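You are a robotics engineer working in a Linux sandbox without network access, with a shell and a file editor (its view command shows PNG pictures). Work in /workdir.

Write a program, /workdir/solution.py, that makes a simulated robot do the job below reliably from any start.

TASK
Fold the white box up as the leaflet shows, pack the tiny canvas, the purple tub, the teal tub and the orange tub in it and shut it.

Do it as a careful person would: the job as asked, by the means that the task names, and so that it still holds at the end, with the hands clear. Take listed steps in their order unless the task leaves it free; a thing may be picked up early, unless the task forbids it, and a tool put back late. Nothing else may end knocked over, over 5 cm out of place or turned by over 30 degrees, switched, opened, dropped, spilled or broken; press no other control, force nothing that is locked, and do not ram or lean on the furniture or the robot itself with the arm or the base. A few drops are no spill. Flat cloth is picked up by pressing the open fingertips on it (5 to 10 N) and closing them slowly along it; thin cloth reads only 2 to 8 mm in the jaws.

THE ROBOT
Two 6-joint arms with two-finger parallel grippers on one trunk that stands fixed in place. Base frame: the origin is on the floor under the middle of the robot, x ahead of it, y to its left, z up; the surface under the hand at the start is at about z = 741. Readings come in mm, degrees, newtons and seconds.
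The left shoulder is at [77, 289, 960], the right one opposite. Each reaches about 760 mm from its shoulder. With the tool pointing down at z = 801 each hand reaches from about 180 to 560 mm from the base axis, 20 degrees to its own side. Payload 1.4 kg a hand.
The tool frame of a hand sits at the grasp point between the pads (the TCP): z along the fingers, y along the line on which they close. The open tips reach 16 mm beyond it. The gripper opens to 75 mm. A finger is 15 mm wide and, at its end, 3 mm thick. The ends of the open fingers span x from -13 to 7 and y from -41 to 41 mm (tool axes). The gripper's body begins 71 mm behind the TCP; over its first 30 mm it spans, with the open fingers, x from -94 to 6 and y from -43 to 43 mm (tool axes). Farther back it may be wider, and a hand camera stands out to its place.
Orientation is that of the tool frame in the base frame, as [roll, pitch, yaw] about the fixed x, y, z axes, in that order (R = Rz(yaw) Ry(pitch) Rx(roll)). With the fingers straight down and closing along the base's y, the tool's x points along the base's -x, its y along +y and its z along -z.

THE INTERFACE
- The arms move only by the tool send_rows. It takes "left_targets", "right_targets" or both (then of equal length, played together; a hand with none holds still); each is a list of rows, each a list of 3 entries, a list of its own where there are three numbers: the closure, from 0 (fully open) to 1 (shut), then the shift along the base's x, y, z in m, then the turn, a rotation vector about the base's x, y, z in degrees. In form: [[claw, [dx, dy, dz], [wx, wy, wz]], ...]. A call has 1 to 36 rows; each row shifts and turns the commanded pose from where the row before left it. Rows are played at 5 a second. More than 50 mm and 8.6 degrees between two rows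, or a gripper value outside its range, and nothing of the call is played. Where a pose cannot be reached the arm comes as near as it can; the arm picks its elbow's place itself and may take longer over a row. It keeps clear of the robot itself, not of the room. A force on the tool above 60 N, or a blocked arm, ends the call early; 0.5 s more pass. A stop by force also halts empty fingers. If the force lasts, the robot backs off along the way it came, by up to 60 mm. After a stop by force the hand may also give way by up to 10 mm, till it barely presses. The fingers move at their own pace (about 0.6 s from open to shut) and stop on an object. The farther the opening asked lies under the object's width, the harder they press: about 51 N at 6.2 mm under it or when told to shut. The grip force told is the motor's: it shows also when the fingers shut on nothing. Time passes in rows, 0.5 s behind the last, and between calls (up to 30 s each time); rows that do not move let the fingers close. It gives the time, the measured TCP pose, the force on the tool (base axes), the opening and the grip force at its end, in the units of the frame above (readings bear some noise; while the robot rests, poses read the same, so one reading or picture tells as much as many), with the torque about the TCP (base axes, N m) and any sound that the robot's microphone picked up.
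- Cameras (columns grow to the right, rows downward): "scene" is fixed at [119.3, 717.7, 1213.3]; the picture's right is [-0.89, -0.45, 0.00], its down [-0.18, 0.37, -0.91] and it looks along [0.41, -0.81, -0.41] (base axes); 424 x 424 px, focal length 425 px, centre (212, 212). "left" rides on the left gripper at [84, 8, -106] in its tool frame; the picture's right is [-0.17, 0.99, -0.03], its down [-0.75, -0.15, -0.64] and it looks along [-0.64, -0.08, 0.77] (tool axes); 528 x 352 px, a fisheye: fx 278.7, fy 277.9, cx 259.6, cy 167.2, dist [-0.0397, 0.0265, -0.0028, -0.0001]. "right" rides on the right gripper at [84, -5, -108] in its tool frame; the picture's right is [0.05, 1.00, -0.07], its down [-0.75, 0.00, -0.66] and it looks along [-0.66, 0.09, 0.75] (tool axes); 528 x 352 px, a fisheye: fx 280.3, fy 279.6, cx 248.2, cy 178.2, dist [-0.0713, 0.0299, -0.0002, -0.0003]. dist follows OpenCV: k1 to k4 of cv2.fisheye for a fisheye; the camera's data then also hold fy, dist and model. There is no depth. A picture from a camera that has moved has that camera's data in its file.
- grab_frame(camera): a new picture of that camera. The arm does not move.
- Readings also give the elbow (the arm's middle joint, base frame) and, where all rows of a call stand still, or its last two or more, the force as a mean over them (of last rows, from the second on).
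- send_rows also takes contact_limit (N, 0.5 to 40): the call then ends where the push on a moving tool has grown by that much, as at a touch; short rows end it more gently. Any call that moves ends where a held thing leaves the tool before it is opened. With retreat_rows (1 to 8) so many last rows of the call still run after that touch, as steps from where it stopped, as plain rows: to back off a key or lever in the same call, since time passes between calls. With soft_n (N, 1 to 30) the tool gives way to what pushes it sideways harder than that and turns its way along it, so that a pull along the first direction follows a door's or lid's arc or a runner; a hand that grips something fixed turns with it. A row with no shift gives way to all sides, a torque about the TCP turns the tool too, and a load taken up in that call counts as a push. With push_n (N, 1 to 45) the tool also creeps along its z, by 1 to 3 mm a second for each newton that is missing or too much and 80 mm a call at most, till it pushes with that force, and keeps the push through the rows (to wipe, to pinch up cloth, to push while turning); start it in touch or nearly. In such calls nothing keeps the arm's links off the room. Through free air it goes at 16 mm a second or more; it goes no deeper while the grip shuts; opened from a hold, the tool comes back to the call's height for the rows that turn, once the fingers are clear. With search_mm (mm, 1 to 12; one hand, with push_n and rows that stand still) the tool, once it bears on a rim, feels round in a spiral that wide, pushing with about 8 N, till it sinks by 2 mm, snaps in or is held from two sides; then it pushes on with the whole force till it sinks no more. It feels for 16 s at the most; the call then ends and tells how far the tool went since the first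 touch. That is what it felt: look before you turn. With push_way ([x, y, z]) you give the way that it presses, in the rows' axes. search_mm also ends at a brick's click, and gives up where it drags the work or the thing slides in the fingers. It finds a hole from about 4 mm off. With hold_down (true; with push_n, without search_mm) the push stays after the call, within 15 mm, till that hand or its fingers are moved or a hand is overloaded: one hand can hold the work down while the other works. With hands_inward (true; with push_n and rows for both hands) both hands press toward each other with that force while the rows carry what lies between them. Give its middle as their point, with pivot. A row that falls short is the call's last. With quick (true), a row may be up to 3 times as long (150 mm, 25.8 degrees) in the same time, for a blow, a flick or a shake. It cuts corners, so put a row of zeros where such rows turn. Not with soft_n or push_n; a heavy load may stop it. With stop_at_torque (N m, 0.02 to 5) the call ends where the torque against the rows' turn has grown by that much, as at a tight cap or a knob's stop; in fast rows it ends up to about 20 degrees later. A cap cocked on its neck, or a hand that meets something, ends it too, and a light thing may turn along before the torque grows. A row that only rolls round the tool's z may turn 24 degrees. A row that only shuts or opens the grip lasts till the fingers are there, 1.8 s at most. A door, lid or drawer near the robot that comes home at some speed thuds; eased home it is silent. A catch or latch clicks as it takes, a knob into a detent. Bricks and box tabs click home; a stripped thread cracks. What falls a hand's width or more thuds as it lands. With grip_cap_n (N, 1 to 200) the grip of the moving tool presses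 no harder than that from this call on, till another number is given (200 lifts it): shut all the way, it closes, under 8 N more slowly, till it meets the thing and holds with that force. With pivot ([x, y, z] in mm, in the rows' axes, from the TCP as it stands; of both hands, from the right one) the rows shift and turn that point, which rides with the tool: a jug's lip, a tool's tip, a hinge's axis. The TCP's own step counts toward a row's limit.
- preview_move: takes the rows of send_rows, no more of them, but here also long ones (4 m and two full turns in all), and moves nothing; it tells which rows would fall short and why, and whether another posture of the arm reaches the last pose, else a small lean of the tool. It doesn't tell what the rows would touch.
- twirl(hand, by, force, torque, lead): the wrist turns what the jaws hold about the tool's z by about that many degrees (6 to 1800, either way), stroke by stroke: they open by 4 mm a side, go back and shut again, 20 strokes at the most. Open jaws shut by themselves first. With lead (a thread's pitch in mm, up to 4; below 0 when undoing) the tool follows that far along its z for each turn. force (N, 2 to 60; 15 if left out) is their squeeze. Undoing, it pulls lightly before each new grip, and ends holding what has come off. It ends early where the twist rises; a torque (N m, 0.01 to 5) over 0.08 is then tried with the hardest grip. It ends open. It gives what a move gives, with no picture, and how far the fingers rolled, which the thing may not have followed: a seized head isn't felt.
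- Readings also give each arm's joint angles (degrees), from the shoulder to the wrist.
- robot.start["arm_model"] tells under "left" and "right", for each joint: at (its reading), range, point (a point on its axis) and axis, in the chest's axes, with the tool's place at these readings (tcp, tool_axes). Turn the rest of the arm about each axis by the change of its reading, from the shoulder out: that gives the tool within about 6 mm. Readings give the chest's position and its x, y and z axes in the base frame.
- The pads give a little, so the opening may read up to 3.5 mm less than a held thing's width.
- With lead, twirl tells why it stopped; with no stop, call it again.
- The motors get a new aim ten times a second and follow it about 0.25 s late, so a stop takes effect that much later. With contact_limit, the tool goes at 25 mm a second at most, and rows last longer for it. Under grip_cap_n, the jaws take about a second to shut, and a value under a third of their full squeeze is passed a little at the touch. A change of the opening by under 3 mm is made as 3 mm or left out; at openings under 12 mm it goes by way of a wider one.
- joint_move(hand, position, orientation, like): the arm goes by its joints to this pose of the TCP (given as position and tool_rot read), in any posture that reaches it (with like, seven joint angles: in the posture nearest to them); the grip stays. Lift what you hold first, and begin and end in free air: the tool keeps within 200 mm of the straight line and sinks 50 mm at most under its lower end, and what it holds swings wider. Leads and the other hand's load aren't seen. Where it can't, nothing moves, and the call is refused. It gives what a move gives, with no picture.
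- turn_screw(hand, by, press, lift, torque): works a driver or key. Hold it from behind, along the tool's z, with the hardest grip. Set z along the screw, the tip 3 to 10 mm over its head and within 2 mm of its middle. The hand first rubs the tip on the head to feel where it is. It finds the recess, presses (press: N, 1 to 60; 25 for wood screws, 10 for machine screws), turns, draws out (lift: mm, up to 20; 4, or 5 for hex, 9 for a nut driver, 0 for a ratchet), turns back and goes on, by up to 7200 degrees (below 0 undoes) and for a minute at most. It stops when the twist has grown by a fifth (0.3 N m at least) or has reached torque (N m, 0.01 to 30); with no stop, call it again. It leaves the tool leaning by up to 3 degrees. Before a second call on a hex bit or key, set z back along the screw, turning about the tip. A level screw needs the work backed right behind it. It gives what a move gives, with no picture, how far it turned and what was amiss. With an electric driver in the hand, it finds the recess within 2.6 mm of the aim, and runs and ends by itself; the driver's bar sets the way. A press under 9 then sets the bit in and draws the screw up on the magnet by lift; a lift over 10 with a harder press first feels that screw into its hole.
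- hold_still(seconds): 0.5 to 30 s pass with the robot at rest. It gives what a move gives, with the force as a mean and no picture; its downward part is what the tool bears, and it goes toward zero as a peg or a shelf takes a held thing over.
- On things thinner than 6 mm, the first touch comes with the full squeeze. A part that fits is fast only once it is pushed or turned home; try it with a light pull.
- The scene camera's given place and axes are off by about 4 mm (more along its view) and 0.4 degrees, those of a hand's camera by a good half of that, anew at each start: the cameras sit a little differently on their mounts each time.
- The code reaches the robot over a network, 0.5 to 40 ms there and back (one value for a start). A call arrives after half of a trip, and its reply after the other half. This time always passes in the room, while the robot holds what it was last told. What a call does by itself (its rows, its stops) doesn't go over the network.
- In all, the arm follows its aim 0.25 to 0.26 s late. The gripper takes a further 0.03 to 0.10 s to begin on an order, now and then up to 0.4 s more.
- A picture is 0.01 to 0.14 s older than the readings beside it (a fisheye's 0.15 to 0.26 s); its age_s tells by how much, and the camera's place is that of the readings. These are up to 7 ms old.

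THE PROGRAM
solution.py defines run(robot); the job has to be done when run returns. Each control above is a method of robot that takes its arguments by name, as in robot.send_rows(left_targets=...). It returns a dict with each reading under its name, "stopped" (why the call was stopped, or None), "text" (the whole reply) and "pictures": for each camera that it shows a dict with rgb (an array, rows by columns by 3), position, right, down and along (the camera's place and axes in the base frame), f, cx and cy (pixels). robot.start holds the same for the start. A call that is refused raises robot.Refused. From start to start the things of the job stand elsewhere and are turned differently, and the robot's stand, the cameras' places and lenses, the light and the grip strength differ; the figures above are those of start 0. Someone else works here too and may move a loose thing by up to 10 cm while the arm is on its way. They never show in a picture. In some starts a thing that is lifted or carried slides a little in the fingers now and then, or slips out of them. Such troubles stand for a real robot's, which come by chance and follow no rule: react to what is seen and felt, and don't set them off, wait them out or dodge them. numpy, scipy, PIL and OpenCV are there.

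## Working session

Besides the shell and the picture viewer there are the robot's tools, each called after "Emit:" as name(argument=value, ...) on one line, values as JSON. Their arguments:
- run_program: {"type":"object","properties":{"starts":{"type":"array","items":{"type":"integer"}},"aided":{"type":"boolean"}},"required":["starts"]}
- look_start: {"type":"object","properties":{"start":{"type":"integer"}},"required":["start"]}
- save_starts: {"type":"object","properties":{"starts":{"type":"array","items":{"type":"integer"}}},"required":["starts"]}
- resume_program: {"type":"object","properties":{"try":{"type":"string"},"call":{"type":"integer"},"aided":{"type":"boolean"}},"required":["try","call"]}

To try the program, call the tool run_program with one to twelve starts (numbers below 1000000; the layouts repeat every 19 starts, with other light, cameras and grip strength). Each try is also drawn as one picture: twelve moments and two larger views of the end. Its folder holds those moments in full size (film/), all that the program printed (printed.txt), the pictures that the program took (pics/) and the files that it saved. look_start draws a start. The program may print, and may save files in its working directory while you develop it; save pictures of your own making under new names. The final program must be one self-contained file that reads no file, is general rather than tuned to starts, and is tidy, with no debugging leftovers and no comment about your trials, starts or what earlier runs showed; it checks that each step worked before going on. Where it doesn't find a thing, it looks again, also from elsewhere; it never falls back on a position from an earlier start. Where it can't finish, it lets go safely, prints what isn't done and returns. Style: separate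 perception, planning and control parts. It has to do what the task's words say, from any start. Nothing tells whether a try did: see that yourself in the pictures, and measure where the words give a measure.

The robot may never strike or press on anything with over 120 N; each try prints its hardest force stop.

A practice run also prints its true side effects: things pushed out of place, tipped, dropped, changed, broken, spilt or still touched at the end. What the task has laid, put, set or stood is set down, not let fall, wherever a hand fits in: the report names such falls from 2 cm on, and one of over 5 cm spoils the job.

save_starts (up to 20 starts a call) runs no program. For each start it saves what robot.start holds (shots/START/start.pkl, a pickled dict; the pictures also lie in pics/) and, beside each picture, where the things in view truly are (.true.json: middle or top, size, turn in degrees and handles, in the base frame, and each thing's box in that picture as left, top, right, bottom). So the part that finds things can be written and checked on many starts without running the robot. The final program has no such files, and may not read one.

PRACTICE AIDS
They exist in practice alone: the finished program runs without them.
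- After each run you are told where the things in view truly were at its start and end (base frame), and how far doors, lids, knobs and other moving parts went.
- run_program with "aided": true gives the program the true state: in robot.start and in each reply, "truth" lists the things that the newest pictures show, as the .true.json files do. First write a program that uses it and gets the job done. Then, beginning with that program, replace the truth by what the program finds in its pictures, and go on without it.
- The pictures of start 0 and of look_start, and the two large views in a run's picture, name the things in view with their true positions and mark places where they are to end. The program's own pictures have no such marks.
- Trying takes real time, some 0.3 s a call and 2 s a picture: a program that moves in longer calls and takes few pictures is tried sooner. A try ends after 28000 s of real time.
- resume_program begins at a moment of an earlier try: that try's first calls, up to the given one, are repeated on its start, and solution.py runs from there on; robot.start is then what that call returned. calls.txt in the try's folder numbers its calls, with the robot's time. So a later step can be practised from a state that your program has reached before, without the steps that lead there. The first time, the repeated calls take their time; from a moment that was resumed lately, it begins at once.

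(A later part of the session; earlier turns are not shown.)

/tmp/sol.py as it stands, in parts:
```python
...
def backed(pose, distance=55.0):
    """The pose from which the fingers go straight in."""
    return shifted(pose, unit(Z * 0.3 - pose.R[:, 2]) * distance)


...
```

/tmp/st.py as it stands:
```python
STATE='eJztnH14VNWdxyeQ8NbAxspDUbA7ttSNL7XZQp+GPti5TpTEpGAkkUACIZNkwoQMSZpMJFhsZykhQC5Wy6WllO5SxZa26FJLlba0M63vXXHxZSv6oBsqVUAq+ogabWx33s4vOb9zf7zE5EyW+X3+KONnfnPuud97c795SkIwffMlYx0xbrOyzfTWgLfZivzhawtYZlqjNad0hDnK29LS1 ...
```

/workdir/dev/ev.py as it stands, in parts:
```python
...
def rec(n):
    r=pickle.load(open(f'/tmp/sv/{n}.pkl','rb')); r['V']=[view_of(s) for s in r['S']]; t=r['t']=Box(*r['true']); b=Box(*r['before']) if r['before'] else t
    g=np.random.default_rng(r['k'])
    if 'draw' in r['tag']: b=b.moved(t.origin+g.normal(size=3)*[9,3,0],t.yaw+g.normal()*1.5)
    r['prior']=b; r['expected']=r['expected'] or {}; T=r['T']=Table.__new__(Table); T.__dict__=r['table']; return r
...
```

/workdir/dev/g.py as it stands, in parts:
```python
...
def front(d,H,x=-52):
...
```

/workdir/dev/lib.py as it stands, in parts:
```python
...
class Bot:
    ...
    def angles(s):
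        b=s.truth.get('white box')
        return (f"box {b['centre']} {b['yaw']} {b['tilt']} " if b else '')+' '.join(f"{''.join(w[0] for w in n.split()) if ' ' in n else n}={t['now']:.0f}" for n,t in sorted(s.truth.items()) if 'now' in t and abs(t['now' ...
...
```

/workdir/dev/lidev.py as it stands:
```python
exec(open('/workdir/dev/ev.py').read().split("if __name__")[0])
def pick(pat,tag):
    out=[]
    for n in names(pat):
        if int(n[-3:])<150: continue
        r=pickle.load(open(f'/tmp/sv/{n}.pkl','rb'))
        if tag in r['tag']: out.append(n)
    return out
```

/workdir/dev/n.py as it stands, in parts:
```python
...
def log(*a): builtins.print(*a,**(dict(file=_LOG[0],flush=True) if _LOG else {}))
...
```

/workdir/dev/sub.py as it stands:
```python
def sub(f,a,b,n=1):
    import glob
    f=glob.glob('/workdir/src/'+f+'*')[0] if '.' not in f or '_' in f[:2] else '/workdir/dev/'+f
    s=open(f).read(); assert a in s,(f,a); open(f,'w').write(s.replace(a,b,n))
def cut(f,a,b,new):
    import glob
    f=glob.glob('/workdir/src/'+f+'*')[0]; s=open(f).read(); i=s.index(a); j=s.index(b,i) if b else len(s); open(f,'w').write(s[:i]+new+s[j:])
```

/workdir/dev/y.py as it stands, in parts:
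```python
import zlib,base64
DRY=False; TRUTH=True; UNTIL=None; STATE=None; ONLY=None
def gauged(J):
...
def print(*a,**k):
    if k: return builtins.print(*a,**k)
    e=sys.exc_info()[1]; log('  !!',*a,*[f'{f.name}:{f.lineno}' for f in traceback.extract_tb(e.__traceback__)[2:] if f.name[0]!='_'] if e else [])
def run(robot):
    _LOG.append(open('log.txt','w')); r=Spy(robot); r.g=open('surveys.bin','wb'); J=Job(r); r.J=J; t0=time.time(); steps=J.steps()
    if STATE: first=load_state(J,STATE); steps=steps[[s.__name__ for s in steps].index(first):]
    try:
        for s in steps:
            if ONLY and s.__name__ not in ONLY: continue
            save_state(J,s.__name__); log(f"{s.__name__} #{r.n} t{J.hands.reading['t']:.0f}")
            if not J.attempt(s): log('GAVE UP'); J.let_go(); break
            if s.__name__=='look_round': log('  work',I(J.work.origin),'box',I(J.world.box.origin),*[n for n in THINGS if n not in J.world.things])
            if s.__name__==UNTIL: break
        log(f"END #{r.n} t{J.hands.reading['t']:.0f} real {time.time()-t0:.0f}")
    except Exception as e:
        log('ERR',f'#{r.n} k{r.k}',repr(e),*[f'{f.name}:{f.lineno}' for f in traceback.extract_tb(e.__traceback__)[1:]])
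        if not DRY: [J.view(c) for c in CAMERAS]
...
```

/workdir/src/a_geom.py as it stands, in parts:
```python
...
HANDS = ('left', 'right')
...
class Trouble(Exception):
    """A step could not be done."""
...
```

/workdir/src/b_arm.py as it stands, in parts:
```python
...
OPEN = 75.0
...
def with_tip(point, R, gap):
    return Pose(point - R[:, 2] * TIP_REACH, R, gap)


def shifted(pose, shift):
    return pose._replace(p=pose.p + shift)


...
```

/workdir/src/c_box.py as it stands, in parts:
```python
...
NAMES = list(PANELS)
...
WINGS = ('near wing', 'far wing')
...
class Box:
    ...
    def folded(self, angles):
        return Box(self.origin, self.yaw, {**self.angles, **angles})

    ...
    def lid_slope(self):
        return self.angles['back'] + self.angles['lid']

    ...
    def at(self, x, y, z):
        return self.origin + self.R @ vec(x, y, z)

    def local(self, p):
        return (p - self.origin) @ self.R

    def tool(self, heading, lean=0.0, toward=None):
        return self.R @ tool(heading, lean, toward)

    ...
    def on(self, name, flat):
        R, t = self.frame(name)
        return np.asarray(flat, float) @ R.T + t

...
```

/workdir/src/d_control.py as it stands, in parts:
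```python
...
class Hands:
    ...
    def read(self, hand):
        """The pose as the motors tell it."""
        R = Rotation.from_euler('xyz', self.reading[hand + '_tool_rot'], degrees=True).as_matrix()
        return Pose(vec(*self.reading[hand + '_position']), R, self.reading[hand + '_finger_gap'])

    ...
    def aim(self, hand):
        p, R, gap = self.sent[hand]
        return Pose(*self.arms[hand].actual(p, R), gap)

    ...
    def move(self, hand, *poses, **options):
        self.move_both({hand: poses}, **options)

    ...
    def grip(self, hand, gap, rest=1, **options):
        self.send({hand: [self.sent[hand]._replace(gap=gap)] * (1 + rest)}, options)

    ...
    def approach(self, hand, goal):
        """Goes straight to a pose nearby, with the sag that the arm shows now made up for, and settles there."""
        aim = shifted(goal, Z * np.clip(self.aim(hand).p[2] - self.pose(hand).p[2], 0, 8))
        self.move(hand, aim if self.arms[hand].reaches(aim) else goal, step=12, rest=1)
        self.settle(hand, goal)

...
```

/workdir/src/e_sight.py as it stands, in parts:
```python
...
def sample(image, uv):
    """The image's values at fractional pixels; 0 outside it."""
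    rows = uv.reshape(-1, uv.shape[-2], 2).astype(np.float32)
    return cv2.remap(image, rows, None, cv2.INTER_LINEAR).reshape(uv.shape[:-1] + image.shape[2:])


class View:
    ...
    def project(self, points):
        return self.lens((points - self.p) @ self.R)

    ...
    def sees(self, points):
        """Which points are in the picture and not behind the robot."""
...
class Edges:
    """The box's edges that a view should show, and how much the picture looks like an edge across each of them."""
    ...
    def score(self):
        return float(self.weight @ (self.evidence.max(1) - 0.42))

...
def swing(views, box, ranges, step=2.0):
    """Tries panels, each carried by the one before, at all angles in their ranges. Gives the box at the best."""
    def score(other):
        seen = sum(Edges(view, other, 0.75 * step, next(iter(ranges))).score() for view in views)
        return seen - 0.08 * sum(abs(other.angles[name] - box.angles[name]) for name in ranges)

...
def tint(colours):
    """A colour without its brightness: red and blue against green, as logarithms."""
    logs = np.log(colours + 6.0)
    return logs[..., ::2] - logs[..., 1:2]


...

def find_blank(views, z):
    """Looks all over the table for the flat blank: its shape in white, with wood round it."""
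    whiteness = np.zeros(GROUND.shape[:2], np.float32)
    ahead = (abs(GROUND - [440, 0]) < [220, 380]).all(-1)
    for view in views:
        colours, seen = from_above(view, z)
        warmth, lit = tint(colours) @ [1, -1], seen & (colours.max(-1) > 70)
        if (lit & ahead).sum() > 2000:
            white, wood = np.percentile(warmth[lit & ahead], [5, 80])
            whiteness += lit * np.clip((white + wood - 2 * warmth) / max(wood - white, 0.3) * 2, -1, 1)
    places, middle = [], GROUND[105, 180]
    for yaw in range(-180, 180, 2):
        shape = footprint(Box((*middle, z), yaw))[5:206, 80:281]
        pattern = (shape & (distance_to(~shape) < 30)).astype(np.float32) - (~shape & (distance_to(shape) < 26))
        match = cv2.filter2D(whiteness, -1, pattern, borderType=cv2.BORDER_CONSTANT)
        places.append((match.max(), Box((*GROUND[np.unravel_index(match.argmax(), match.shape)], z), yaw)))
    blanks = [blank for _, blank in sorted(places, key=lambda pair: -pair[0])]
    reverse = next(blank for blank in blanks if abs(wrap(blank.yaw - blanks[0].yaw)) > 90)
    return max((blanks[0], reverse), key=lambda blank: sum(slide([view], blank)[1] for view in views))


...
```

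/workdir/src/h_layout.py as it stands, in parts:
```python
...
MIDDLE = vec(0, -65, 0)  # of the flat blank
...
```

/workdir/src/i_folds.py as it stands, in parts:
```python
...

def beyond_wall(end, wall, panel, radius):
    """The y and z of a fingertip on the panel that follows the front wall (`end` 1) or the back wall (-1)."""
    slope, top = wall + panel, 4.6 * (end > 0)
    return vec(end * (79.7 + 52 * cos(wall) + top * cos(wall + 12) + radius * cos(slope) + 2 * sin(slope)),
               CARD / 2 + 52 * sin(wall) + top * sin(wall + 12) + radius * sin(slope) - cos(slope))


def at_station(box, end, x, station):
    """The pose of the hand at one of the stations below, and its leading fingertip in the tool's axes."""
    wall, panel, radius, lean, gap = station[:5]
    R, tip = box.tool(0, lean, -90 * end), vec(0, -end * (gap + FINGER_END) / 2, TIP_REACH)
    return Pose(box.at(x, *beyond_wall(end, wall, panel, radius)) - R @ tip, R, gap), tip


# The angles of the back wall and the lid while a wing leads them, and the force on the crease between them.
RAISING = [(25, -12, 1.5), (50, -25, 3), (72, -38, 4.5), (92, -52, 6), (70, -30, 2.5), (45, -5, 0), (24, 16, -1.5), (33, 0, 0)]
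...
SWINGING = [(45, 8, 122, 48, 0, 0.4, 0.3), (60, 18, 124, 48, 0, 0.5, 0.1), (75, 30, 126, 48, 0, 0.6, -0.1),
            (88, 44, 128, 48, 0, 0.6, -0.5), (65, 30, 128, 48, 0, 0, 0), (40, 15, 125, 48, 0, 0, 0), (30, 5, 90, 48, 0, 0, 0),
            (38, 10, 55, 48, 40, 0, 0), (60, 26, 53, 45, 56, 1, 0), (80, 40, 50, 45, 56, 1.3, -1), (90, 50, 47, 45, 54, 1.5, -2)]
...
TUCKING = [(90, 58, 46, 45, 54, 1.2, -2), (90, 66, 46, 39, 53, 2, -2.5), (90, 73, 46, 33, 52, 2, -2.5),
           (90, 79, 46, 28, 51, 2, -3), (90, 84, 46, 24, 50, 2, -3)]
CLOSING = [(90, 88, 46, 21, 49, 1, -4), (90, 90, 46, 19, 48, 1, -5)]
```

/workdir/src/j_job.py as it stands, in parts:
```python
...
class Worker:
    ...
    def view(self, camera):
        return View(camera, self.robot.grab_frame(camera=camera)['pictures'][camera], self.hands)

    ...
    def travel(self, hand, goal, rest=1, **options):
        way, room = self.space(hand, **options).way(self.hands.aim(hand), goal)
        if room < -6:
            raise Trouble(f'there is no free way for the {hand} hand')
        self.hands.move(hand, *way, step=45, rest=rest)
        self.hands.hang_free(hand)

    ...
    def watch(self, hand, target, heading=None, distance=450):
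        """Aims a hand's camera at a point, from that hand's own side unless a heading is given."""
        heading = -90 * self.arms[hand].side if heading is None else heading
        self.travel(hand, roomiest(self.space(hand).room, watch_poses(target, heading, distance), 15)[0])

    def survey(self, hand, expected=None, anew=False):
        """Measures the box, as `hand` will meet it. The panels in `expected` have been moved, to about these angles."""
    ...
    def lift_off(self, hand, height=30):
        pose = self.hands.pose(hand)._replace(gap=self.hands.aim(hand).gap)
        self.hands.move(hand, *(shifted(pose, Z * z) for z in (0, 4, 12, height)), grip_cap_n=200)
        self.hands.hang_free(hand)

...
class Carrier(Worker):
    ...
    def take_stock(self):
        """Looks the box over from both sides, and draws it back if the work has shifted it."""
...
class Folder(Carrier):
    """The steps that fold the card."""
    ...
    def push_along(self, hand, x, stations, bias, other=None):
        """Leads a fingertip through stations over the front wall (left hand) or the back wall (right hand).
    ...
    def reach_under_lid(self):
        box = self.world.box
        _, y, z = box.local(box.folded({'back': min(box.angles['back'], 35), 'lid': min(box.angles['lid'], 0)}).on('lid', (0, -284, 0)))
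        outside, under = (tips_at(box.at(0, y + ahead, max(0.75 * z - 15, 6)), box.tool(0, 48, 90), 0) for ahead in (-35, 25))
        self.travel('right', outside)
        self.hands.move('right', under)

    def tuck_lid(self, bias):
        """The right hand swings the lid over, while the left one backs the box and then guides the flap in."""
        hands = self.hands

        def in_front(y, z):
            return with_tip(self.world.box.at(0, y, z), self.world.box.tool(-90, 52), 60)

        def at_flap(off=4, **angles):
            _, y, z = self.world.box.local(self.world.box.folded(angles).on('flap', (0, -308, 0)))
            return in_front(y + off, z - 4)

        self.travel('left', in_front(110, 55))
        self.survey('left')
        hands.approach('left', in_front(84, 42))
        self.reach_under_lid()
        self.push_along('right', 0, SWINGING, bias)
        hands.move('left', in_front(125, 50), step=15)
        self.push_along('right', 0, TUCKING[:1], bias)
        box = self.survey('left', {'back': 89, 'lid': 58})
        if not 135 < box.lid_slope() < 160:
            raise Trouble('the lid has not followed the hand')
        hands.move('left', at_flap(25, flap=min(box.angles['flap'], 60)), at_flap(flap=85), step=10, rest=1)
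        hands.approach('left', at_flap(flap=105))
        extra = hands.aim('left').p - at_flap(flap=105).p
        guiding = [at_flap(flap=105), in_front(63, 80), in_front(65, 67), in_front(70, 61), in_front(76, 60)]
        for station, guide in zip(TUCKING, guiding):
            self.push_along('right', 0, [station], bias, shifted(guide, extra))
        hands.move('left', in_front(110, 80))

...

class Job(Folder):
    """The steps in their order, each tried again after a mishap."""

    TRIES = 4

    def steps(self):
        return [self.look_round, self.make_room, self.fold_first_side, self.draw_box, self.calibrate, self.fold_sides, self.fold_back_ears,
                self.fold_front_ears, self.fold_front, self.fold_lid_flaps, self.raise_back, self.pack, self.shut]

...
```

```bash
cd /workdir/dev && cat > /tmp/t.py <<'E'
exec(open('/workdir/dev/lidev.py').read())
N=pick('72*','shut/_sv')+['72_25_195','72_35_184','72_37_191','72_27_194','72_34_205']+pick('6[0-8]*','shut/_sv')[-14:]
def f(n):
    r=rec(n); t=r['t']; V=r['V']; t0=time.time()
    b=t.folded(dict.fromkeys(NAMES[1:],90.)).folded({'flap':60})
    S=lambda b,reach:sum(Edges(v,b,reach,'lid').score() for v in V)
    o=[]
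    for top in (76,85):
        best=swing(V,b,{'back':(0,92),'lid':(24,top)},3.)
        o+=[round(best.angles['back']),round(best.angles['lid']),round(S(best,2.25)),'|']
    return n,round(t.angles['back']),round(t.angles['lid']),':',*o,round(time.time()-t0)
with Pool(2) as p:
    for o in p.map(f,N): print(*o)
E
python3 /tmp/t.py
```

```text
Traceback (most recent call last):
  File "/tmp/t.py", line 1, in <module>
    exec(open('/workdir/dev/lidev.py').read())
    ~~~~^^^^^^^^^^^^^^^^^^^^^^^^^^^^^^^^^^^^^^
  File "<string>", line 1, in <module>
  File "<string>", line 2, in <module>
  File "<string>", line 3, in <module>
ModuleNotFoundError: No module named 'sheet'
```

```bash
cd /workdir/dev && PYTHONPATH=. timeout 570 python3 /tmp/t.py
```

```text
Traceback (most recent call last):
  File "/tmp/t.py", line 1, in <module>
    exec(open('/workdir/dev/lidev.py').read())
    ~~~~^^^^^^^^^^^^^^^^^^^^^^^^^^^^^^^^^^^^^^
  File "<string>", line 1, in <module>
  File "<string>", line 2, in <module>
  File "<string>", line 2, in <module>
  File "/workdir/src/a_geom.py", line 12, in <module>
    import cv2
ModuleNotFoundError: No module named 'cv2'
```

```bash
cd /workdir/dev && timeout 570 python3 - < /tmp/t.py
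```

```text
72_20_199 88 94 : 90 72 33 | 90 72 33 | 10
72_25_192 82 53 : 78 57 55 | 78 57 55 | 9
72_26_186 88 94 : 90 72 13 | 90 84 36 | 8
72_27_191 88 94 : 90 75 20 | 90 84 34 | 9
72_27_230 88 93 : 90 66 4 | 87 78 5 | 11
72_27_239 88 92 : 90 75 6 | 90 75 6 | 9
72_30_217 90 92 : 90 75 18 | 90 84 21 | 11
72_31_174 90 91 : 90 72 27 | 87 78 31 | 9
72_33_192 88 92 : 87 75 25 | 87 78 32 | 8
72_34_196 48 38 : 45 45 63 | 45 45 63 | 8
72_35_181 83 58 : 84 57 75 | 84 57 75 | 8
72_36_173 90 92 : 90 75 15 | 90 84 38 | 9
72_37_188 83 56 : 81 57 95 | 81 57 95 | 9
72_25_195 82 53 : 75 60 62 | 75 60 62 | 9
72_35_184 83 58 : 84 57 78 | 84 57 78 | 10
72_37_191 83 56 : 87 51 91 | 87 51 91 | 13
72_27_194 88 94 : 90 72 20 | 90 84 41 | 11
72_34_205 10 35 : 0 48 30 | 90 84 34 | 11
66_1_205 90 44 : 90 45 54 | 90 45 54 | 7
66_1_208 48 40 : 48 45 51 | 48 45 51 | 8
66_4_173 30 -3 : 90 51 0 | 90 51 0 | 8
66_4_176 90 45 : 90 45 29 | 90 45 29 | 6
66_4_179 49 45 : 51 45 77 | 51 45 77 | 8
68_19_187 30 -3 : 9 24 39 | 9 24 39 | 9
68_19_190 90 55 : 90 57 76 | 90 57 76 | 9
68_19_193 88 92 : 90 72 18 | 90 84 32 | 9
68_21_237 34 -3 : 12 24 36 | 12 24 36 | 8
68_21_240 90 59 : 90 60 49 | 90 60 49 | 8
68_21_243 88 94 : 84 75 40 | 81 78 45 | 8
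68_29_193 31 -2 : 9 27 20 | 9 27 20 | 7
68_29_196 90 56 : 90 57 52 | 90 57 52 | 6
68_29_199 88 94 : 90 72 23 | 84 81 27 | 8
```

```bash
cd /workdir/dev && timeout 570 python3 - <<'E'
exec(open('/workdir/dev/lidev.py').read())
N=pick('72*','shut/_sv')+['72_25_195','72_35_184','72_37_191','72_27_194','72_34_205','68_19_193','68_21_243','68_29_199','66_1_208','66_4_179']
def agree(V,box,dz=0):
    pts=box.at(0,0,54+dz)+np.array(list(product(np.arange(-72,73,3.),np.arange(-69,70,3.),[0])))@box.R.T
    pts=pts[V[0].sees(pts)&V[1].sees(pts)]
    a,b=(tint(sample(v.smooth,v.project(pts))) for v in V[:2])
    a,b=a-a.mean(0),b-b.mean(0)
    return round(100*(a*b).sum()/np.sqrt((a*a).sum()*(b*b).sum())),len(pts)
for n in N:
    r=rec(n); t=r['t']; print(n,round(t.angles['back']),round(t.angles['lid']),[agree(r['V'],t,dz)[0] for dz in (-9,-6,-3,0,3,6,9,15,25,35)],agree(r['V'],t)[1])
E
```

```text
72_20_199 88 94 [-3, 7, 68, 56, 2, -5, -10, -19, -46, -69] 2095
72_25_192 82 53 [20, 15, 11, 8, 6, 4, 2, 1, 11, -1] 2143
72_26_186 88 94 [4, 24, 77, 43, 1, -4, -9, -18, -47, -68] 2121
72_27_191 88 94 [2, 18, 81, 68, 11, 1, -3, -13, -36, -62] 2126
72_27_230 88 93 [7, 21, 83, 72, 14, 6, 0, -7, -30, -58] 1980
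72_27_239 88 92 [7, 12, 60, 91, 25, 6, 1, -5, -27, -56] 2018
72_30_217 90 92 [1, 22, 82, 63, 12, -1, -12, -24, -50, -79] 2080
72_31_174 90 91 [2, 18, 83, 62, 9, 0, -6, -17, -44, -68] 2147
72_33_192 88 92 [1, 8, 60, 85, 17, 0, -6, -14, -44, -77] 2204
72_34_196 48 38 [3, 4, 5, 2, -2, -5, -7, -3, 4, 3] 2265
72_35_181 83 58 [16, 13, 11, 8, 7, 6, 3, 1, 4, 7] 2163
72_36_173 90 92 [3, 9, 63, 86, 24, 4, -3, -15, -43, -76] 2128
72_37_188 83 56 [6, 4, 1, -1, -1, 2, 5, 6, -2, -4] 2130
72_25_195 82 53 [22, 18, 14, 10, 8, 7, 6, 2, 5, 0] 2266
72_35_184 83 58 [16, 14, 12, 10, 7, 2, -2, -6, 8, 14] 2303
72_37_191 83 56 [9, 7, 5, 3, 2, 2, 4, 2, 3, 2] 2296
72_27_194 88 94 [5, 30, 85, 70, 17, 2, -3, -9, -30, -60] 2264
72_34_205 10 35 [10, -4, -12, -18, -21, -20, -16, -8, -8, -1] 1885
68_19_193 88 92 [2, 6, 44, 87, 29, 4, -1, -11, -41, -76] 2128
68_21_243 88 94 [5, 45, 92, 34, 4, -1, -4, -17, -50, -71] 2147
68_29_199 88 94 [4, 16, 67, 65, 16, 3, -4, -15, -47, -85] 2119
66_1_208 48 40 [16, 18, 17, 15, 11, 9, 4, 2, 12, -7] 1469
66_4_179 49 45 [8, 10, 12, 12, 10, 9, 9, 15, 9, 9] 1661
```

```bash
cd /workdir/dev && cat sub.py && sed -n 110,155p ../src/c_box.py && python3 - <<'E'
from sub import *
cut('j_job',"    def tuck_lid(self, bias):","class Job(Folder):",'''    def swing_lid(self, bias):
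        """The right hand swings the lid over the tray, while the left one backs the box."""
        self.travel('left', in_front(self.world.box, 110, 55))
        self.hands.approach('left', in_front(self.survey('left'), 84, 42))
        self.reach_under_lid()
        self.push_along('right', 0, SWINGING, bias)

    def tuck_flap(self, bias):
        """Lowers the lid while the left hand bends its flap in. Gives how far the lid lags the right hand; None if the flap has missed."""
        hands = self.hands
        hands.move('left', in_front(self.world.box, 125, 50), step=15)
        self.push_along('right', 0, TUCKING[:1], bias)
        box = self.survey('left', {'back': 89, 'lid': 58})
        lag = 148 - box.lid_slope()
        if abs(lag) > 14:
            return None
        hands.move('left', at_flap(box, min(box.angles['flap'], 60), 25), at_flap(box, 85), step=10, rest=1)
        hands.approach('left', at_flap(box, 105))
        extra = hands.aim('left').p - at_flap(box, 105).p
        for station, guide in zip(ahead_by(lag, TUCKING), GUIDING):
            self.push_along('right', 0, [station], bias, shifted(in_front(box, *guide), extra))
        hands.move('left', in_front(box, 100, 62), in_front(box, 135, 50), step=15, rest=1)
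        box = self.survey('left', {'back': 89, 'lid': 84, 'flap': 90})
        return 174 - box.lid_slope() if box.lid_slope() > 167 and box.angles['flap'] > 76 else None

    def shut(self):
        """Tucks the lid's flap in, unless it is in already, presses the lid down and sees that it stays."""
        hands, bias, lag = self.hands, np.zeros(3), 3.0
        if self.world.box.lid_slope() < 60:
            self.take_stock()
        if self.world.box.lid_slope() < 167:
            self.swing_lid(bias)
            lag = next((lag for lag in map(self.tuck_flap, [bias] * 3) if lag is not None), None)
        else:
            self.travel('right', backed(at_station(self.world.box, -1, 0, TUCKING[-1])[0], 30))
        if lag is None:
            self.push_along('right', 0, [TUCKING[0], *SWINGING[:-5:-1]], bias)
            raise Trouble('the flap does not go in')
        self.push_along('right', 0, ahead_by(np.clip(lag, 0, 5), CLOSING), bias)
        hands.move('right', hands.aim('right'), rest=25)
        hands.grip('right', OPEN)
        self.lift_off('right', 90)
        self.world.box = self.world.box.folded(dict.fromkeys(NAMES[1:], 90.0))
        for hand in HANDS:
            self.watch(hand, self.world.box.origin, distance=380)
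        if not shows_shut([self.view(hand) for hand in HANDS], self.world.box):
            raise Trouble('the lid does not stay shut')


''')
sub('i_folds','''def beyond_wall(''','''def in_front(box, y, z):
    """The left hand's open fingertips, pointing at the box from the front."""
    return with_tip(box.at(0, y, z), box.tool(-90, 52), 60)


def at_flap(box, angle, off=4):
    _, y, z = box.local(box.folded({'flap': angle}).on('flap', (0, -308, 0)))
    return in_front(box, y + off, z - 4)


def beyond_wall(''')
sub('i_folds','''# The angles of the back wall and the lid while''','''def ahead_by(lag, stations):
    return [(wall, panel + lag, *rest) for wall, panel, *rest in stations]


# The angles of the back wall and the lid while''')
sub('i_folds','''CLOSING = ''','''GUIDING = [(58, 106), (62, 86), (65, 69), (69, 61), (76, 60)]  # the y and z of the left fingertips on the flap meanwhile
CLOSING = ''')
sub('e_sight','''def find_blank(''','''def shows_shut(views, box):
    """Whether two views from opposite sides show the lid's print at the same place, level with the tray's rim."""
    def likeness(z):
        points = np.array([box.at(x, y, z) for x, y in product(range(-69, 70, 3), repeat=2)])
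        points = points[views[0].sees(points) & views[1].sees(points)]
        a, b = (tints - tints.mean(0) for tints in (tint(sample(view.smooth, view.project(points))) for view in views))
        return (a * b).sum() / np.sqrt((a * a).sum() * (b * b).sum() + 1)

    return max(map(likeness, range(48, 56))) > 0.5


def find_blank(''')
E
sed -n 1,10p ../src/e_sight.py; cat mk
```

```text
def sub(f,a,b,n=1):
    import glob
    f=glob.glob('/workdir/src/'+f+'*')[0] if '.' not in f or '_' in f[:2] else '/workdir/dev/'+f
    s=open(f).read(); assert a in s,(f,a); open(f,'w').write(s.replace(a,b,n))
def cut(f,a,b,new):
    import glob
    f=glob.glob('/workdir/src/'+f+'*')[0]; s=open(f).read(); i=s.index(a); j=s.index(b,i) if b else len(s); open(f,'w').write(s[:i]+new+s[j:])
        return [name for name in self.free() if max(self.angles[name], self.angles[PANELS[name].parent]) > FLAT / 2]

    def at(self, x, y, z):
        return self.origin + self.R @ vec(x, y, z)

    def local(self, p):
        return (p - self.origin) @ self.R

    def tool(self, heading, lean=0.0, toward=None):
        return self.R @ tool(heading, lean, toward)

    def frame(self, name):
        """The rotation and shift that carry a panel from the flat blank's coordinates to where it is."""
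        if name not in self.frames:
            panel = PANELS[name]
            R, t = self.frame(panel.parent)
            M = rot(vec(panel.outward[1], -panel.outward[0], 0) * self.angles[name])
            self.frames[name] = R @ M, t + R @ (panel.pivot - M @ panel.pivot)
        return self.frames[name]

    def on(self, name, flat):
        R, t = self.frame(name)
        return np.asarray(flat, float) @ R.T + t

    def hinge(self, name):
        """A point on a panel's crease, and the axis about which it folds."""
        panel = PANELS[name]
        R, t = self.frame(panel.parent)
        return R @ panel.pivot + t, R @ np.cross(panel.outward, Z)

    def points(self, names=PANELS):
        return np.vstack([self.on(name, PANEL_POINTS[name]) for name in names])

    def hides(self, points, eye):
        """Which points lie behind a panel, seen from `eye`."""
        hidden = np.zeros(len(points), bool)
        for name, hull in PANEL_HULLS.items():
            R, t = self.frame(name)
            flat, flat_eye = (points - t) @ R - Z * CARD / 2, (eye - t) @ R - Z * CARD / 2
            behind = flat[:, 2] * np.sign(flat_eye[2]) < -1.2
            flat = flat[behind]
            crossing = flat + (flat_eye - flat) * flat[:, 2:] / (flat[:, 2:] - flat_eye[2])
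            hidden[behind] |= (crossing[:, :2] @ hull[:, :2].T + hull[:, 2]).max(1) < 1.0
        return hidden




# ============================================================================= perception: cameras

def sample(image, uv):
    """The image's values at fractional pixels; 0 outside it."""
    rows = uv.reshape(-1, uv.shape[-2], 2).astype(np.float32)
    return cv2.remap(image, rows, None, cv2.INTER_LINEAR).reshape(uv.shape[:-1] + image.shape[2:])


#!/bin/bash
cd /workdir/dev; cat ../src/[a-z]_*.py n.py "$@" > ../solution.py
```

```bash
cd /workdir/dev && cat > rsm <<'E'
#!/bin/bash
# rsm STEP "extra python" RUN:START...
step=$1; extra=$2; shift 2; echo "STATES={" > /tmp/st.py
for a in "$@"; do d=../runs/$(printf %03d ${a%:*})_start${a#*:}; t=$(grep "^$step #" $d/log.txt | head -1 | sed 's/.* t//'); echo "$t:'$(cut -d' ' -f2 $d/state_$step.txt)'," >> /tmp/st.py; echo $(basename $d) call $(cut -d' ' -f1 $d/state_$step.txt) t$t; done
echo "}; $extra" >> /tmp/st.py; ./mk y.py /tmp/st.py
E
chmod +x rsm; python3 - <<'E'
from sub import *
sub('y.py',"STATE=None;","STATE=None; STATES=None;")
sub('y.py',"    if STATE: first","    global STATE\n    if STATES: STATE=STATES[min(STATES,key=lambda t:abs(t-robot.start['t']))]\n    if STATE: first")
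E
./rsm shut "TRUTH=False; TRACE=['tuck_flap']; PICS=['left','right','scene']; SHOW=['back','lid','flap']" 72:25 72:34 72:35 72:37 72:36
```

```text
072_start25 call 664 t1100
072_start34 call 693 t1120
072_start35 call 617 t1028
072_start37 call 614 t1015
072_start36 call 590 t954
```

Emit:
resume_program(try="072_start34", call=693, aided=true)

```text
start 34: the program ran to its end; ended at 1195 s after 80 calls; force stops 0; side effects: none; picture: runs/073_start34/film.png
truly, at the start (base frame, mm): white box middle [472.0, 23.0, 744.0], turned 175.0 degrees; tiny canvas middle [656.0, 30.0, 752.0], turned -28.0 degrees; white box inside top [472.0, 22.0, 745.0], turned 175.0 degrees; purple tub middle [658.0, -52.0, 758.0], turned 112.0 degrees; teal tub middle [659.0, -138.0, 758.0], turned -110.0 degrees; orange tub middle [662.0, 207.0, 758.0], turned -11.0 degrees; white box right front ear middle [370.0, 138.0, 744.0], turned to -0.0 degrees (shut 90.0, open 0.0); white box right lid wing middle [352.0, -179.0, 744.0], turned to 0.0 degrees (shut 90.0, open 0.0); white box right back ear middle [352.0, -73.0, 744.0], turned to 0.0 degrees (shut 90.0, open 0.0); white box right side middle [360.0, 32.0, 744.0], turned to -0.0 degrees (shut 90.0, open 0.0); white box lid middle [455.0, -184.0, 744.0], turned to 0.0 degrees (shut 90.0, open 0.0); white box back wall middle [463.0, -83.0, 744.0], turned to -0.0 degrees (shut 90.0, open 0.0); white box front wall middle [481.0, 128.0, 744.0], turned to -0.0 degrees (shut 90.0, open 0.0); white box wall top middle [483.0, 156.0, 744.0], turned to -0.0 degrees (shut 90.0, open 0.0); white box inner wall middle [486.0, 184.0, 744.0], turned to -0.0 degrees (shut 90.0, open 0.0); white box lid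 flap middle [447.0, -282.0, 744.0], turned to 0.0 degrees (shut 90.0, open 0.0)
truly, at the end (base frame, mm): white box wall top middle [392.0, 176.0, 796.0], turned to 83.5 degrees (shut 90.0, open 0.0); white box front wall middle [392.0, 178.0, 770.0], turned to 89.5 degrees (shut 90.0, open 0.0); white box inner wall middle [392.0, 173.0, 771.0], turned to 95.7 degrees (shut 90.0, open 0.0); white box back wall middle [389.0, 18.0, 770.0], turned to 87.8 degrees (shut 90.0, open 0.0); white box lid middle [390.0, 93.0, 793.0], turned to 94.5 degrees (shut 90.0, open 0.0); white box right side middle [305.0, 99.0, 770.0], turned to 89.9 degrees (shut 90.0, open 0.0); white box left side middle [477.0, 97.0, 770.0], turned to 89.9 degrees (shut 90.0, open 0.0); leaflet middle [828.0, -74.0, 876.0], turned -101.0 degrees
truly, parts that move: white box right front ear turns from 90 (shut) to 0 (open) degrees: -0 at the start, -23.1 to 157.3 on the way, 89.6 at the end; white box right lid wing turns from 90 (shut) to 0 (open) degrees: 0 at the start, 0 to 154.4 on the way, 88.1 at the end; white box right back ear turns from 90 (shut) to 0 (open) degrees: 0 at the start, -23.2 to 163.8 on the way, 89.5 at the end; white box right side turns from 90 (shut) to 0 (open) degrees: -0 at the start, -0 to 152.5 on the way, 89.9 at the end; white box lid turns from 90 (shut) to 0 (open) degrees: 0 at the start, -50 to 94.5 on the way, 94.5 at the end; white box back wall turns from 90 (shut) to 0 (open) degrees: -0 at the start, -4.5 to 90.5 on the way, 87.8 at the end; white box front wall turns from 90 (shut) to 0 (open) degrees: -0 at the start, -2.7 to 90.5 on the way, 89.5 at the end; white box wall top turns from 90 (shut) to 0 (open) degrees: -0 at the start, -0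 to 88.2 on the way, 83.5 at the end
```

Emit:
resume_program(try="072_start37", call=614, aided=true)

```text
start 37: the program ran to its end; ended at 1148 s after 121 calls; force stops 0; side effects: none; picture: runs/074_start37/film.png
truly, at the start (base frame, mm): white box middle [315.0, 19.0, 732.0], turned 176.0 degrees; tiny canvas middle [576.0, -160.0, 739.0], turned 78.0 degrees; white box inside top [315.0, 18.0, 733.0], turned 176.0 degrees; purple tub middle [505.0, -183.0, 746.0], turned 8.0 degrees; teal tub middle [545.0, 184.0, 746.0], turned -16.0 degrees; orange tub middle [508.0, -88.0, 746.0], turned 115.0 degrees; white box front wall middle [322.0, 125.0, 732.0], turned to -0.0 degrees (shut 90.0, open 0.0); white box wall top middle [324.0, 153.0, 732.0], turned to -0.0 degrees (shut 90.0, open 0.0); white box inner wall middle [326.0, 181.0, 732.0], turned to -0.0 degrees (shut 90.0, open 0.0); white box right front ear middle [211.0, 133.0, 732.0], turned to -0.0 degrees (shut 90.0, open 0.0); white box left front ear middle [434.0, 118.0, 732.0], turned to -0.0 degrees (shut 90.0, open 0.0); white box right side middle [203.0, 27.0, 732.0], turned to -0.0 degrees (shut 90.0, open 0.0); white box left side middle [427.0, 12.0, 732.0], turned to -0.0 degrees (shut 90.0, open 0.0); white box lid middle [301.0, -188.0, 732.0], turned to 0.0 degrees (shut 90.0, open 0.0); white box right lid wing middle [198.0, -185.0, 732.0], turned to 0.0 degrees (shut 90.0, open 0.0); white box back wall middle [308.0, -86.0, 732.0], turned to -0.0 degrees (shut 90.0, open 0.0)
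truly, at the end (base frame, mm): white box wall top middle [372.0, 167.0, 784.0], turned to 84.9 degrees (shut 90.0, open 0.0); white box front wall middle [372.0, 170.0, 758.0], turned to 89.5 degrees (shut 90.0, open 0.0); white box inner wall middle [372.0, 164.0, 759.0], turned to 94.3 degrees (shut 90.0, open 0.0); white box back wall middle [375.0, 9.0, 758.0], turned to 87.8 degrees (shut 90.0, open 0.0); white box lid middle [373.0, 84.0, 782.0], turned to 93.7 degrees (shut 90.0, open 0.0); white box left side middle [459.0, 91.0, 758.0], turned to 89.6 degrees (shut 90.0, open 0.0); white box right lid wing middle [291.0, 86.0, 762.0], turned to 89.5 degrees (shut 90.0, open 0.0); white box right side middle [287.0, 88.0, 758.0], turned to 89.5 degrees (shut 90.0, open 0.0); leaflet middle [745.0, -62.0, 864.0], turned -89.0 degrees
truly, parts that move: white box front wall turns from 90 (shut) to 0 (open) degrees: -0 at the start, -1.4 to 90.5 on the way, 89.5 at the end; white box wall top turns from 90 (shut) to 0 (open) degrees: -0 at the start, -0 to 89 on the way, 84.9 at the end; white box inner wall turns from 90 (shut) to 0 (open) degrees: -0 at the start, -0.1 to 130.8 on the way, 94.3 at the end; white box right front ear turns from 90 (shut) to 0 (open) degrees: -0 at the start, -30.8 to 158.1 on the way, 89.6 at the end; white box left front ear turns from 90 (shut) to 0 (open) degrees: -0 at the start, -27.9 to 149.8 on the way, 89.6 at the end; white box right side turns from 90 (shut) to 0 (open) degrees: -0 at the start, -0 to 154.7 on the way, 89.5 at the end; white box left side turns from 90 (shut) to 0 (open) degrees: -0 at the start, -0 to 154 on the way, 89.6 at the end; white box lid turns from 90 (shut) to 0 (open) degrees: 0 at the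 start, -50.9 to 94.5 on the way, 93.7 at the end
```

```bash
cd /workdir/dev; cat > LL <<'E'
#!/bin/bash
cat ../runs/$(printf %03d $1)_start*$2/log.txt | sed -E 's/ k[0-9]+ [a-z_]+:[0-9]+//; s/\.[0-9]([, /])/\1/g; s/ g[0-9]+\/[0-9]+ f[0-9]+//; s/ l -?[0-9]+,[-0-9]+,[0-9]+ [0-9]+,/ l /; s/ +/ /g; s/back=/b/; s/lid=/l/; s/flap=/f/'
E
chmod +x LL; ./LL 73; ./LL 74
```

```text
shut #693 t1120
 s3 397,64/-1 e-1,-2 
 s6 397,64/-1 e-1,1 
#721 l 125,48 F1,0,1 b90 l49 f58
#725 r 1,-83,39 1,-44,78 F-1,-1,2 b90 l54 f58
 s15 397,68/-1 e-2,7 b90 l54 
#732 l 69,117 F-2,2,-1 b90 l52 f84
#736 l 63,116 F0,1,0 b90 l52 f92
#741 r 0,-81,35 -0,-41,75 F1,-3,3 b90 l60 f113
#741 l 59,106 F-1,2,0 b90 l60 f113
#745 r -0,-84,38 -0,-41,75 F1,-2,3 b90 l60 f126
#745 l 53,85 F0,1,1 b90 l60 f126
#749 r -0,-86,36 -0,-40,68 F0,-4,5 b88 l71 f123
#749 l 58,67 F-1,3,1 b88 l71 f123
#753 r -0,-84,38 -0,-38,65 F-2,-4,8 b89 l74 f118
#753 l 63,59 F0,4,0 b89 l74 f118
#757 r -1,-83,38 -0,-36,63 F-2,-4,9 b90 l76 f116
#757 l 68,57 F-3,1,1 b90 l76 f116
#761 l 127,50 F-1,0,1 b88 l94 f86
 s42 396,81/-1 e0,1 b88 l94 f86(+5) 
END #773 t1195 real 124
shut #614 t1015
 s3 377,65/0 e1,0 
 s6 377,65/0 e1,2 
#642 l 126,51 F1,0,0 b90 l49 f60
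#646 r 0,-81,40 0,-41,79 F-1,-1,1 b90 l50 f60
 s15 378,67/1 e1,8 b90 l50 fbe=90(-6) 
#653 l 62,128 F0,1,0 b90 l48 f86
#657 l 55,123 F-2,1,0 b90 l48 f99
#664 r 0,-83,35 -0,-43,74 F0,-5,4 b90 l58 f121
#664 l 56,107 F-1,2,0 b90 l58 f121
#668 r -0,-85,37 -0,-42,73 F-2,-2,5 b90 l61 f130
#668 l 52,86 F0,2,0 b90 l61 f130
#672 r -1,-88,36 -1,-42,67 F0,-5,7 b88 l71 f121
#672 l 59,67 F0,4,1 b88 l71 f121
#676 r -1,-83,37 -1,-38,64 F-2,-6,11 b90 l73 f117
#676 l 66,58 F1,5,-1 b90 l73 f117
#680 r -1,-83,36 -1,-36,61 F-1,-6,14 b90 l76 f114
#680 l 71,57 F-1,2,0 b90 l76 f114
#684 l 126,52 F-1,0,1 b88 l94 f114
 s42 379,85/1 e0,1 b88 l94(+3) f114(-40) 
#691 l 127,51 F2,-1,0 b88 l94 f114
#695 r 4,-92,26 3,-51,66 F0,1,-1 b88 l94 f114
 s51 379,85/1 e1,0 b88 l94 f114(-40) fbe=90(-6) 
#702 l 126,51 F1,1,0 b88 l94 f114
#706 r 3,-87,34 2,-46,73 F0,1,0 b88 l94 f114
 s60 379,85/1 e1,-1 b88 l94 f114(-41) fbe=90(-7) 
 !! shut: the flap does not go in
 SEARCHBOX
 s63 379,85/1 e2,-2 f114(-107) fbe=90(-6) fw=90(-27) nw=90(-26) 
END #735 t1148 real 188
```

```bash
cd /workdir/dev && python3 - <<'E'
from sub import *
cut('j_job',"    def swing_lid(self, bias):","        hands.move('right', hands.aim('right'), rest=25)",'''    def swing_lid(self, bias):
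        """The right hand swings the lid over the tray, while the left one backs the box."""
        self.watch('right', self.world.box.at(*MIDDLE))
        self.travel('left', in_front(self.world.box, 110, 55))
        self.hands.approach('left', in_front(self.survey('left'), 84, 42))
        self.reach_under_lid()
        self.push_along('right', 0, SWINGING, bias)

    def lid_lag(self, station, flap, bias):
        """Takes the left hand back and the right one to a station, and measures how far the lid is behind it."""
        self.hands.move('left', in_front(self.world.box, 100, 56), in_front(self.world.box, 128, 50), step=15)
        self.push_along('right', 0, [station], bias)
        expected = {'back': 89, 'lid': station[1] - 2}
        self.world.box = self.world.box.folded({**expected, **dict.fromkeys(WINGS, 89), 'flap': flap})
        return sum(station[:2]) - self.survey('left', expected).lid_slope()

    def tuck_flap(self, bias):
        """Lowers the lid while the left hand bends its flap in. Gives how far the lid then lags the right hand."""
        lag = np.clip(self.lid_lag(TUCKING[0], 58, bias), -4, 10)
        hands, box = self.hands, self.world.box
        hands.move('left', at_flap(box, 55, 25), at_flap(box, 85), step=10, rest=1)
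        hands.approach('left', at_flap(box, 105))
        extra = hands.aim('left').p - at_flap(box, 105).p
        for station, guide in zip(ahead_by(lag, TUCKING), GUIDING):
            self.push_along('right', 0, [station], bias, shifted(in_front(box, *guide), extra))
        return self.lid_lag(TUCKING[-1], 90, bias)

    def shut(self):
        """Swings the lid over, tucks its flap in, presses it down and sees that it stays."""
        hands, bias = self.hands, np.zeros(3)
        self.swing_lid(bias)
        for _ in range(3):
            lag = self.tuck_flap(bias)
            if lag < 8:
                break
        else:
            self.push_along('right', 0, [TUCKING[0], *reversed(SWINGING[-4:])], bias)
            raise Trouble('the flap does not go in')
        self.push_along('right', 0, ahead_by(np.clip(lag, 0, 5), CLOSING), bias)
''')
sub('i_folds',"(0, -308, 0)","(0, -304, 0)")
sub('i_folds',"[(58, 106), (62, 86), (65, 69), (69, 61), (76, 60)]","[(59, 110), (64, 91), (67, 73), (71, 61)]")
E
cat > /tmp/x.py <<'E'
_tf=Folder.tuck_flap; _cnt=[0]
def _tf2(J,bias):
    _cnt[0]+=1; keep=GUIDING[:]
    if _cnt[0]==1: GUIDING[:]=[(70,100),(100,80),(110,70),(115,60)] if J.robot.start['t']<1100 else [(59,110),(70,91),(83,76),(84,72)]
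    try: return _tf(J,bias)
    finally: GUIDING[:]=keep
Folder.tuck_flap=_tf2
E
./rsm shut "TRUTH=False; TRACE=['tuck_flap']; PICS=['left','right','scene']; SHOW=['back','lid','flap']
$(cat /tmp/x.py)" 72:34 72:37
```

```text
072_start34 call 693 t1120
072_start37 call 614 t1015
```

Emit:
resume_program(try="072_start34", call=693, aided=true)

```text
start 34: the program ran to its end; ended at 1193 s after 77 calls; force stops 0; side effects: none; picture: runs/075_start34/film.png
truly, at the start (base frame, mm): white box middle [472.0, 23.0, 744.0], turned 175.0 degrees; tiny canvas middle [656.0, 30.0, 752.0], turned -28.0 degrees; white box inside top [472.0, 22.0, 745.0], turned 175.0 degrees; purple tub middle [658.0, -52.0, 758.0], turned 112.0 degrees; teal tub middle [659.0, -138.0, 758.0], turned -110.0 degrees; orange tub middle [662.0, 207.0, 758.0], turned -11.0 degrees; white box right front ear middle [370.0, 138.0, 744.0], turned to -0.0 degrees (shut 90.0, open 0.0); white box right lid wing middle [352.0, -179.0, 744.0], turned to 0.0 degrees (shut 90.0, open 0.0); white box right back ear middle [352.0, -73.0, 744.0], turned to 0.0 degrees (shut 90.0, open 0.0); white box right side middle [360.0, 32.0, 744.0], turned to -0.0 degrees (shut 90.0, open 0.0); white box lid middle [455.0, -184.0, 744.0], turned to 0.0 degrees (shut 90.0, open 0.0); white box back wall middle [463.0, -83.0, 744.0], turned to -0.0 degrees (shut 90.0, open 0.0); white box front wall middle [481.0, 128.0, 744.0], turned to -0.0 degrees (shut 90.0, open 0.0); white box wall top middle [483.0, 156.0, 744.0], turned to -0.0 degrees (shut 90.0, open 0.0); white box inner wall middle [486.0, 184.0, 744.0], turned to -0.0 degrees (shut 90.0, open 0.0); white box lid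 flap middle [447.0, -282.0, 744.0], turned to 0.0 degrees (shut 90.0, open 0.0)
truly, at the end (base frame, mm): white box wall top middle [392.0, 166.0, 796.0], turned to 83.5 degrees (shut 90.0, open 0.0); white box front wall middle [392.0, 168.0, 770.0], turned to 89.5 degrees (shut 90.0, open 0.0); white box inner wall middle [392.0, 163.0, 771.0], turned to 95.7 degrees (shut 90.0, open 0.0); white box back wall middle [392.0, 8.0, 770.0], turned to 87.8 degrees (shut 90.0, open 0.0); white box lid middle [392.0, 83.0, 793.0], turned to 94.5 degrees (shut 90.0, open 0.0); white box left side middle [478.0, 89.0, 770.0], turned to 89.9 degrees (shut 90.0, open 0.0); white box right side middle [306.0, 88.0, 770.0], turned to 89.9 degrees (shut 90.0, open 0.0); leaflet middle [828.0, -74.0, 876.0], turned -101.0 degrees
truly, parts that move: white box right front ear turns from 90 (shut) to 0 (open) degrees: -0 at the start, -0 to 89.6 on the way, 89.6 at the end; white box right lid wing turns from 90 (shut) to 0 (open) degrees: 0 at the start, 0 to 88.1 on the way, 88.1 at the end; white box right back ear turns from 90 (shut) to 0 (open) degrees: 0 at the start, 0 to 90.1 on the way, 89.5 at the end; white box right side turns from 90 (shut) to 0 (open) degrees: -0 at the start, -0 to 89.9 on the way, 89.9 at the end; white box lid turns from 90 (shut) to 0 (open) degrees: 0 at the start, -2.2 to 94.5 on the way, 94.5 at the end; white box back wall turns from 90 (shut) to 0 (open) degrees: -0 at the start, -0 to 90.5 on the way, 87.8 at the end; white box front wall turns from 90 (shut) to 0 (open) degrees: -0 at the start, -0 to 90.5 on the way, 89.5 at the end; white box wall top turns from 90 (shut) to 0 (open) degrees: -0 at the start, -0 to 83.6 on the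 way, 83.5 at the end
```

Emit:
resume_program(try="072_start37", call=614, aided=true)

```text
start 37: the program ran to its end; ended at 1189 s after 163 calls; force stops 0; side effects: none; picture: runs/076_start37/film.png
truly, at the start (base frame, mm): white box middle [315.0, 19.0, 732.0], turned 176.0 degrees; tiny canvas middle [576.0, -160.0, 739.0], turned 78.0 degrees; white box inside top [315.0, 18.0, 733.0], turned 176.0 degrees; purple tub middle [505.0, -183.0, 746.0], turned 8.0 degrees; teal tub middle [545.0, 184.0, 746.0], turned -16.0 degrees; orange tub middle [508.0, -88.0, 746.0], turned 115.0 degrees; white box front wall middle [322.0, 125.0, 732.0], turned to -0.0 degrees (shut 90.0, open 0.0); white box wall top middle [324.0, 153.0, 732.0], turned to -0.0 degrees (shut 90.0, open 0.0); white box inner wall middle [326.0, 181.0, 732.0], turned to -0.0 degrees (shut 90.0, open 0.0); white box right front ear middle [211.0, 133.0, 732.0], turned to -0.0 degrees (shut 90.0, open 0.0); white box left front ear middle [434.0, 118.0, 732.0], turned to -0.0 degrees (shut 90.0, open 0.0); white box right side middle [203.0, 27.0, 732.0], turned to -0.0 degrees (shut 90.0, open 0.0); white box left side middle [427.0, 12.0, 732.0], turned to -0.0 degrees (shut 90.0, open 0.0); white box lid middle [301.0, -188.0, 732.0], turned to 0.0 degrees (shut 90.0, open 0.0); white box right lid wing middle [198.0, -185.0, 732.0], turned to 0.0 degrees (shut 90.0, open 0.0); white box back wall middle [308.0, -86.0, 732.0], turned to -0.0 degrees (shut 90.0, open 0.0)
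truly, at the end (base frame, mm): white box wall top middle [366.0, 174.0, 784.0], turned to 84.9 degrees (shut 90.0, open 0.0); white box front wall middle [366.0, 176.0, 758.0], turned to 89.5 degrees (shut 90.0, open 0.0); white box back wall middle [371.0, 16.0, 758.0], turned to 87.8 degrees (shut 90.0, open 0.0); white box inner wall middle [366.0, 171.0, 759.0], turned to 94.2 degrees (shut 90.0, open 0.0); white box lid middle [369.0, 91.0, 781.0], turned to 94.5 degrees (shut 90.0, open 0.0); white box left side middle [455.0, 99.0, 758.0], turned to 89.6 degrees (shut 90.0, open 0.0); white box right side middle [282.0, 93.0, 758.0], turned to 89.6 degrees (shut 90.0, open 0.0); leaflet middle [745.0, -62.0, 864.0], turned -89.0 degrees
truly, parts that move: white box front wall turns from 90 (shut) to 0 (open) degrees: -0 at the start, -0 to 89.7 on the way, 89.5 at the end; white box wall top turns from 90 (shut) to 0 (open) degrees: -0 at the start, -0 to 85 on the way, 84.9 at the end; white box inner wall turns from 90 (shut) to 0 (open) degrees: -0 at the start, -0 to 94.2 on the way, 94.2 at the end; white box right front ear turns from 90 (shut) to 0 (open) degrees: -0 at the start, -0 to 89.6 on the way, 89.6 at the end; white box left front ear turns from 90 (shut) to 0 (open) degrees: -0 at the start, -0 to -0 on the way, -0 at the end; white box right side turns from 90 (shut) to 0 (open) degrees: -0 at the start, -0 to 89.6 on the way, 89.6 at the end; white box left side turns from 90 (shut) to 0 (open) degrees: -0 at the start, -0 to 89.6 on the way, 89.6 at the end; white box lid turns from 90 (shut) to 0 (open) degrees: 0 at the start, -3.7 to 94.5 on the way, 94.5 at the end
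```

```bash
cd /workdir/dev; ./LL 75 | grep -v ' r ' | tr '\n' ';'; echo; ./LL 76 | grep -v ' r '| tr '\n' ';'
```

```text
shut #693 t1120; s3 397,64/-1 e0,1 ;#718 l 124,49 F1,1,0 b90 l47 f58; s12 398,72/-0 e0,4 b90 l49 ;#729 l 56,130 F0,1,0 b90 l45 f92;#733 l 52,129 F0,1,1 b90 l45 f98;#738 l 52,110 F0,2,1 b90 l54 f119;#742 l 57,91 F0,2,0 b90 l60 f122;#746 l 72,76 F-1,0,1 b89 l83 f94;#750 l 76,73 F0,1,0 b88 l94 f86;#754 l 118,50 F-1,-1,1 b88 l94 f86; s39 397,82/-0 e1,0 b88 l94(-4) ;END #770 t1193 real 99;
shut #614 t1015; s3 377,65/0 e0,1 ;#638 l 130,51 F-2,-1,1 b90 l48 f60; s12 378,66/0 e-1,6 b90(-5) l56(+5) ;#649 l 69,117 F0,0,0 b90 l56 f78;#653 l 64,112 F0,2,0 b90 l56 f90;#660 l 71,102 F0,1,1 b89 l64 f80;#664 l 99,82 F-2,-1,-1 b90 l66 f64;#668 l 105,72 F0,0,0 b90 l70 f62;#672 l 110,61 F0,0,1 b90 l77 f62;#676 l 127,52 F0,0,0 b90 l77 f62; s39 378,74/1 e0,1 b90 l81 f61(+29) fbe=90(-6) ; !! shut: the lid does not stay shut; SEARCHBOX; s44 376,85/1 e0,-2 fw=90(-30) nw=90(-13) ; s47 376,85/1 e0,2 b82(-6) fw=90(-28) nw=90(-12) ;#725 l 130,53 F-2,0,0 b84 l61 f48; s56 376,85/1 e0,1 b87 l63 f48(+10) ;#736 l 67,108 F1,1,0 b87 l62 f82;#740 l 62,105 F0,2,1 b87 l62 f97;#745 l 58,109 F0,1,0 b85 l65 f96;#749 l 65,91 F0,2,2 b86 l71 f96;#753 l 68,74 F0,1,1 b86 l74 f102;#757 l 72,60 F1,2,2 b87 l80 f97;#761 l 129,53 F-2,0,0 b87 l80 f94; s83 375,89/1 e0,2 b87 l83 ;END #777 t1188 real 229;
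```

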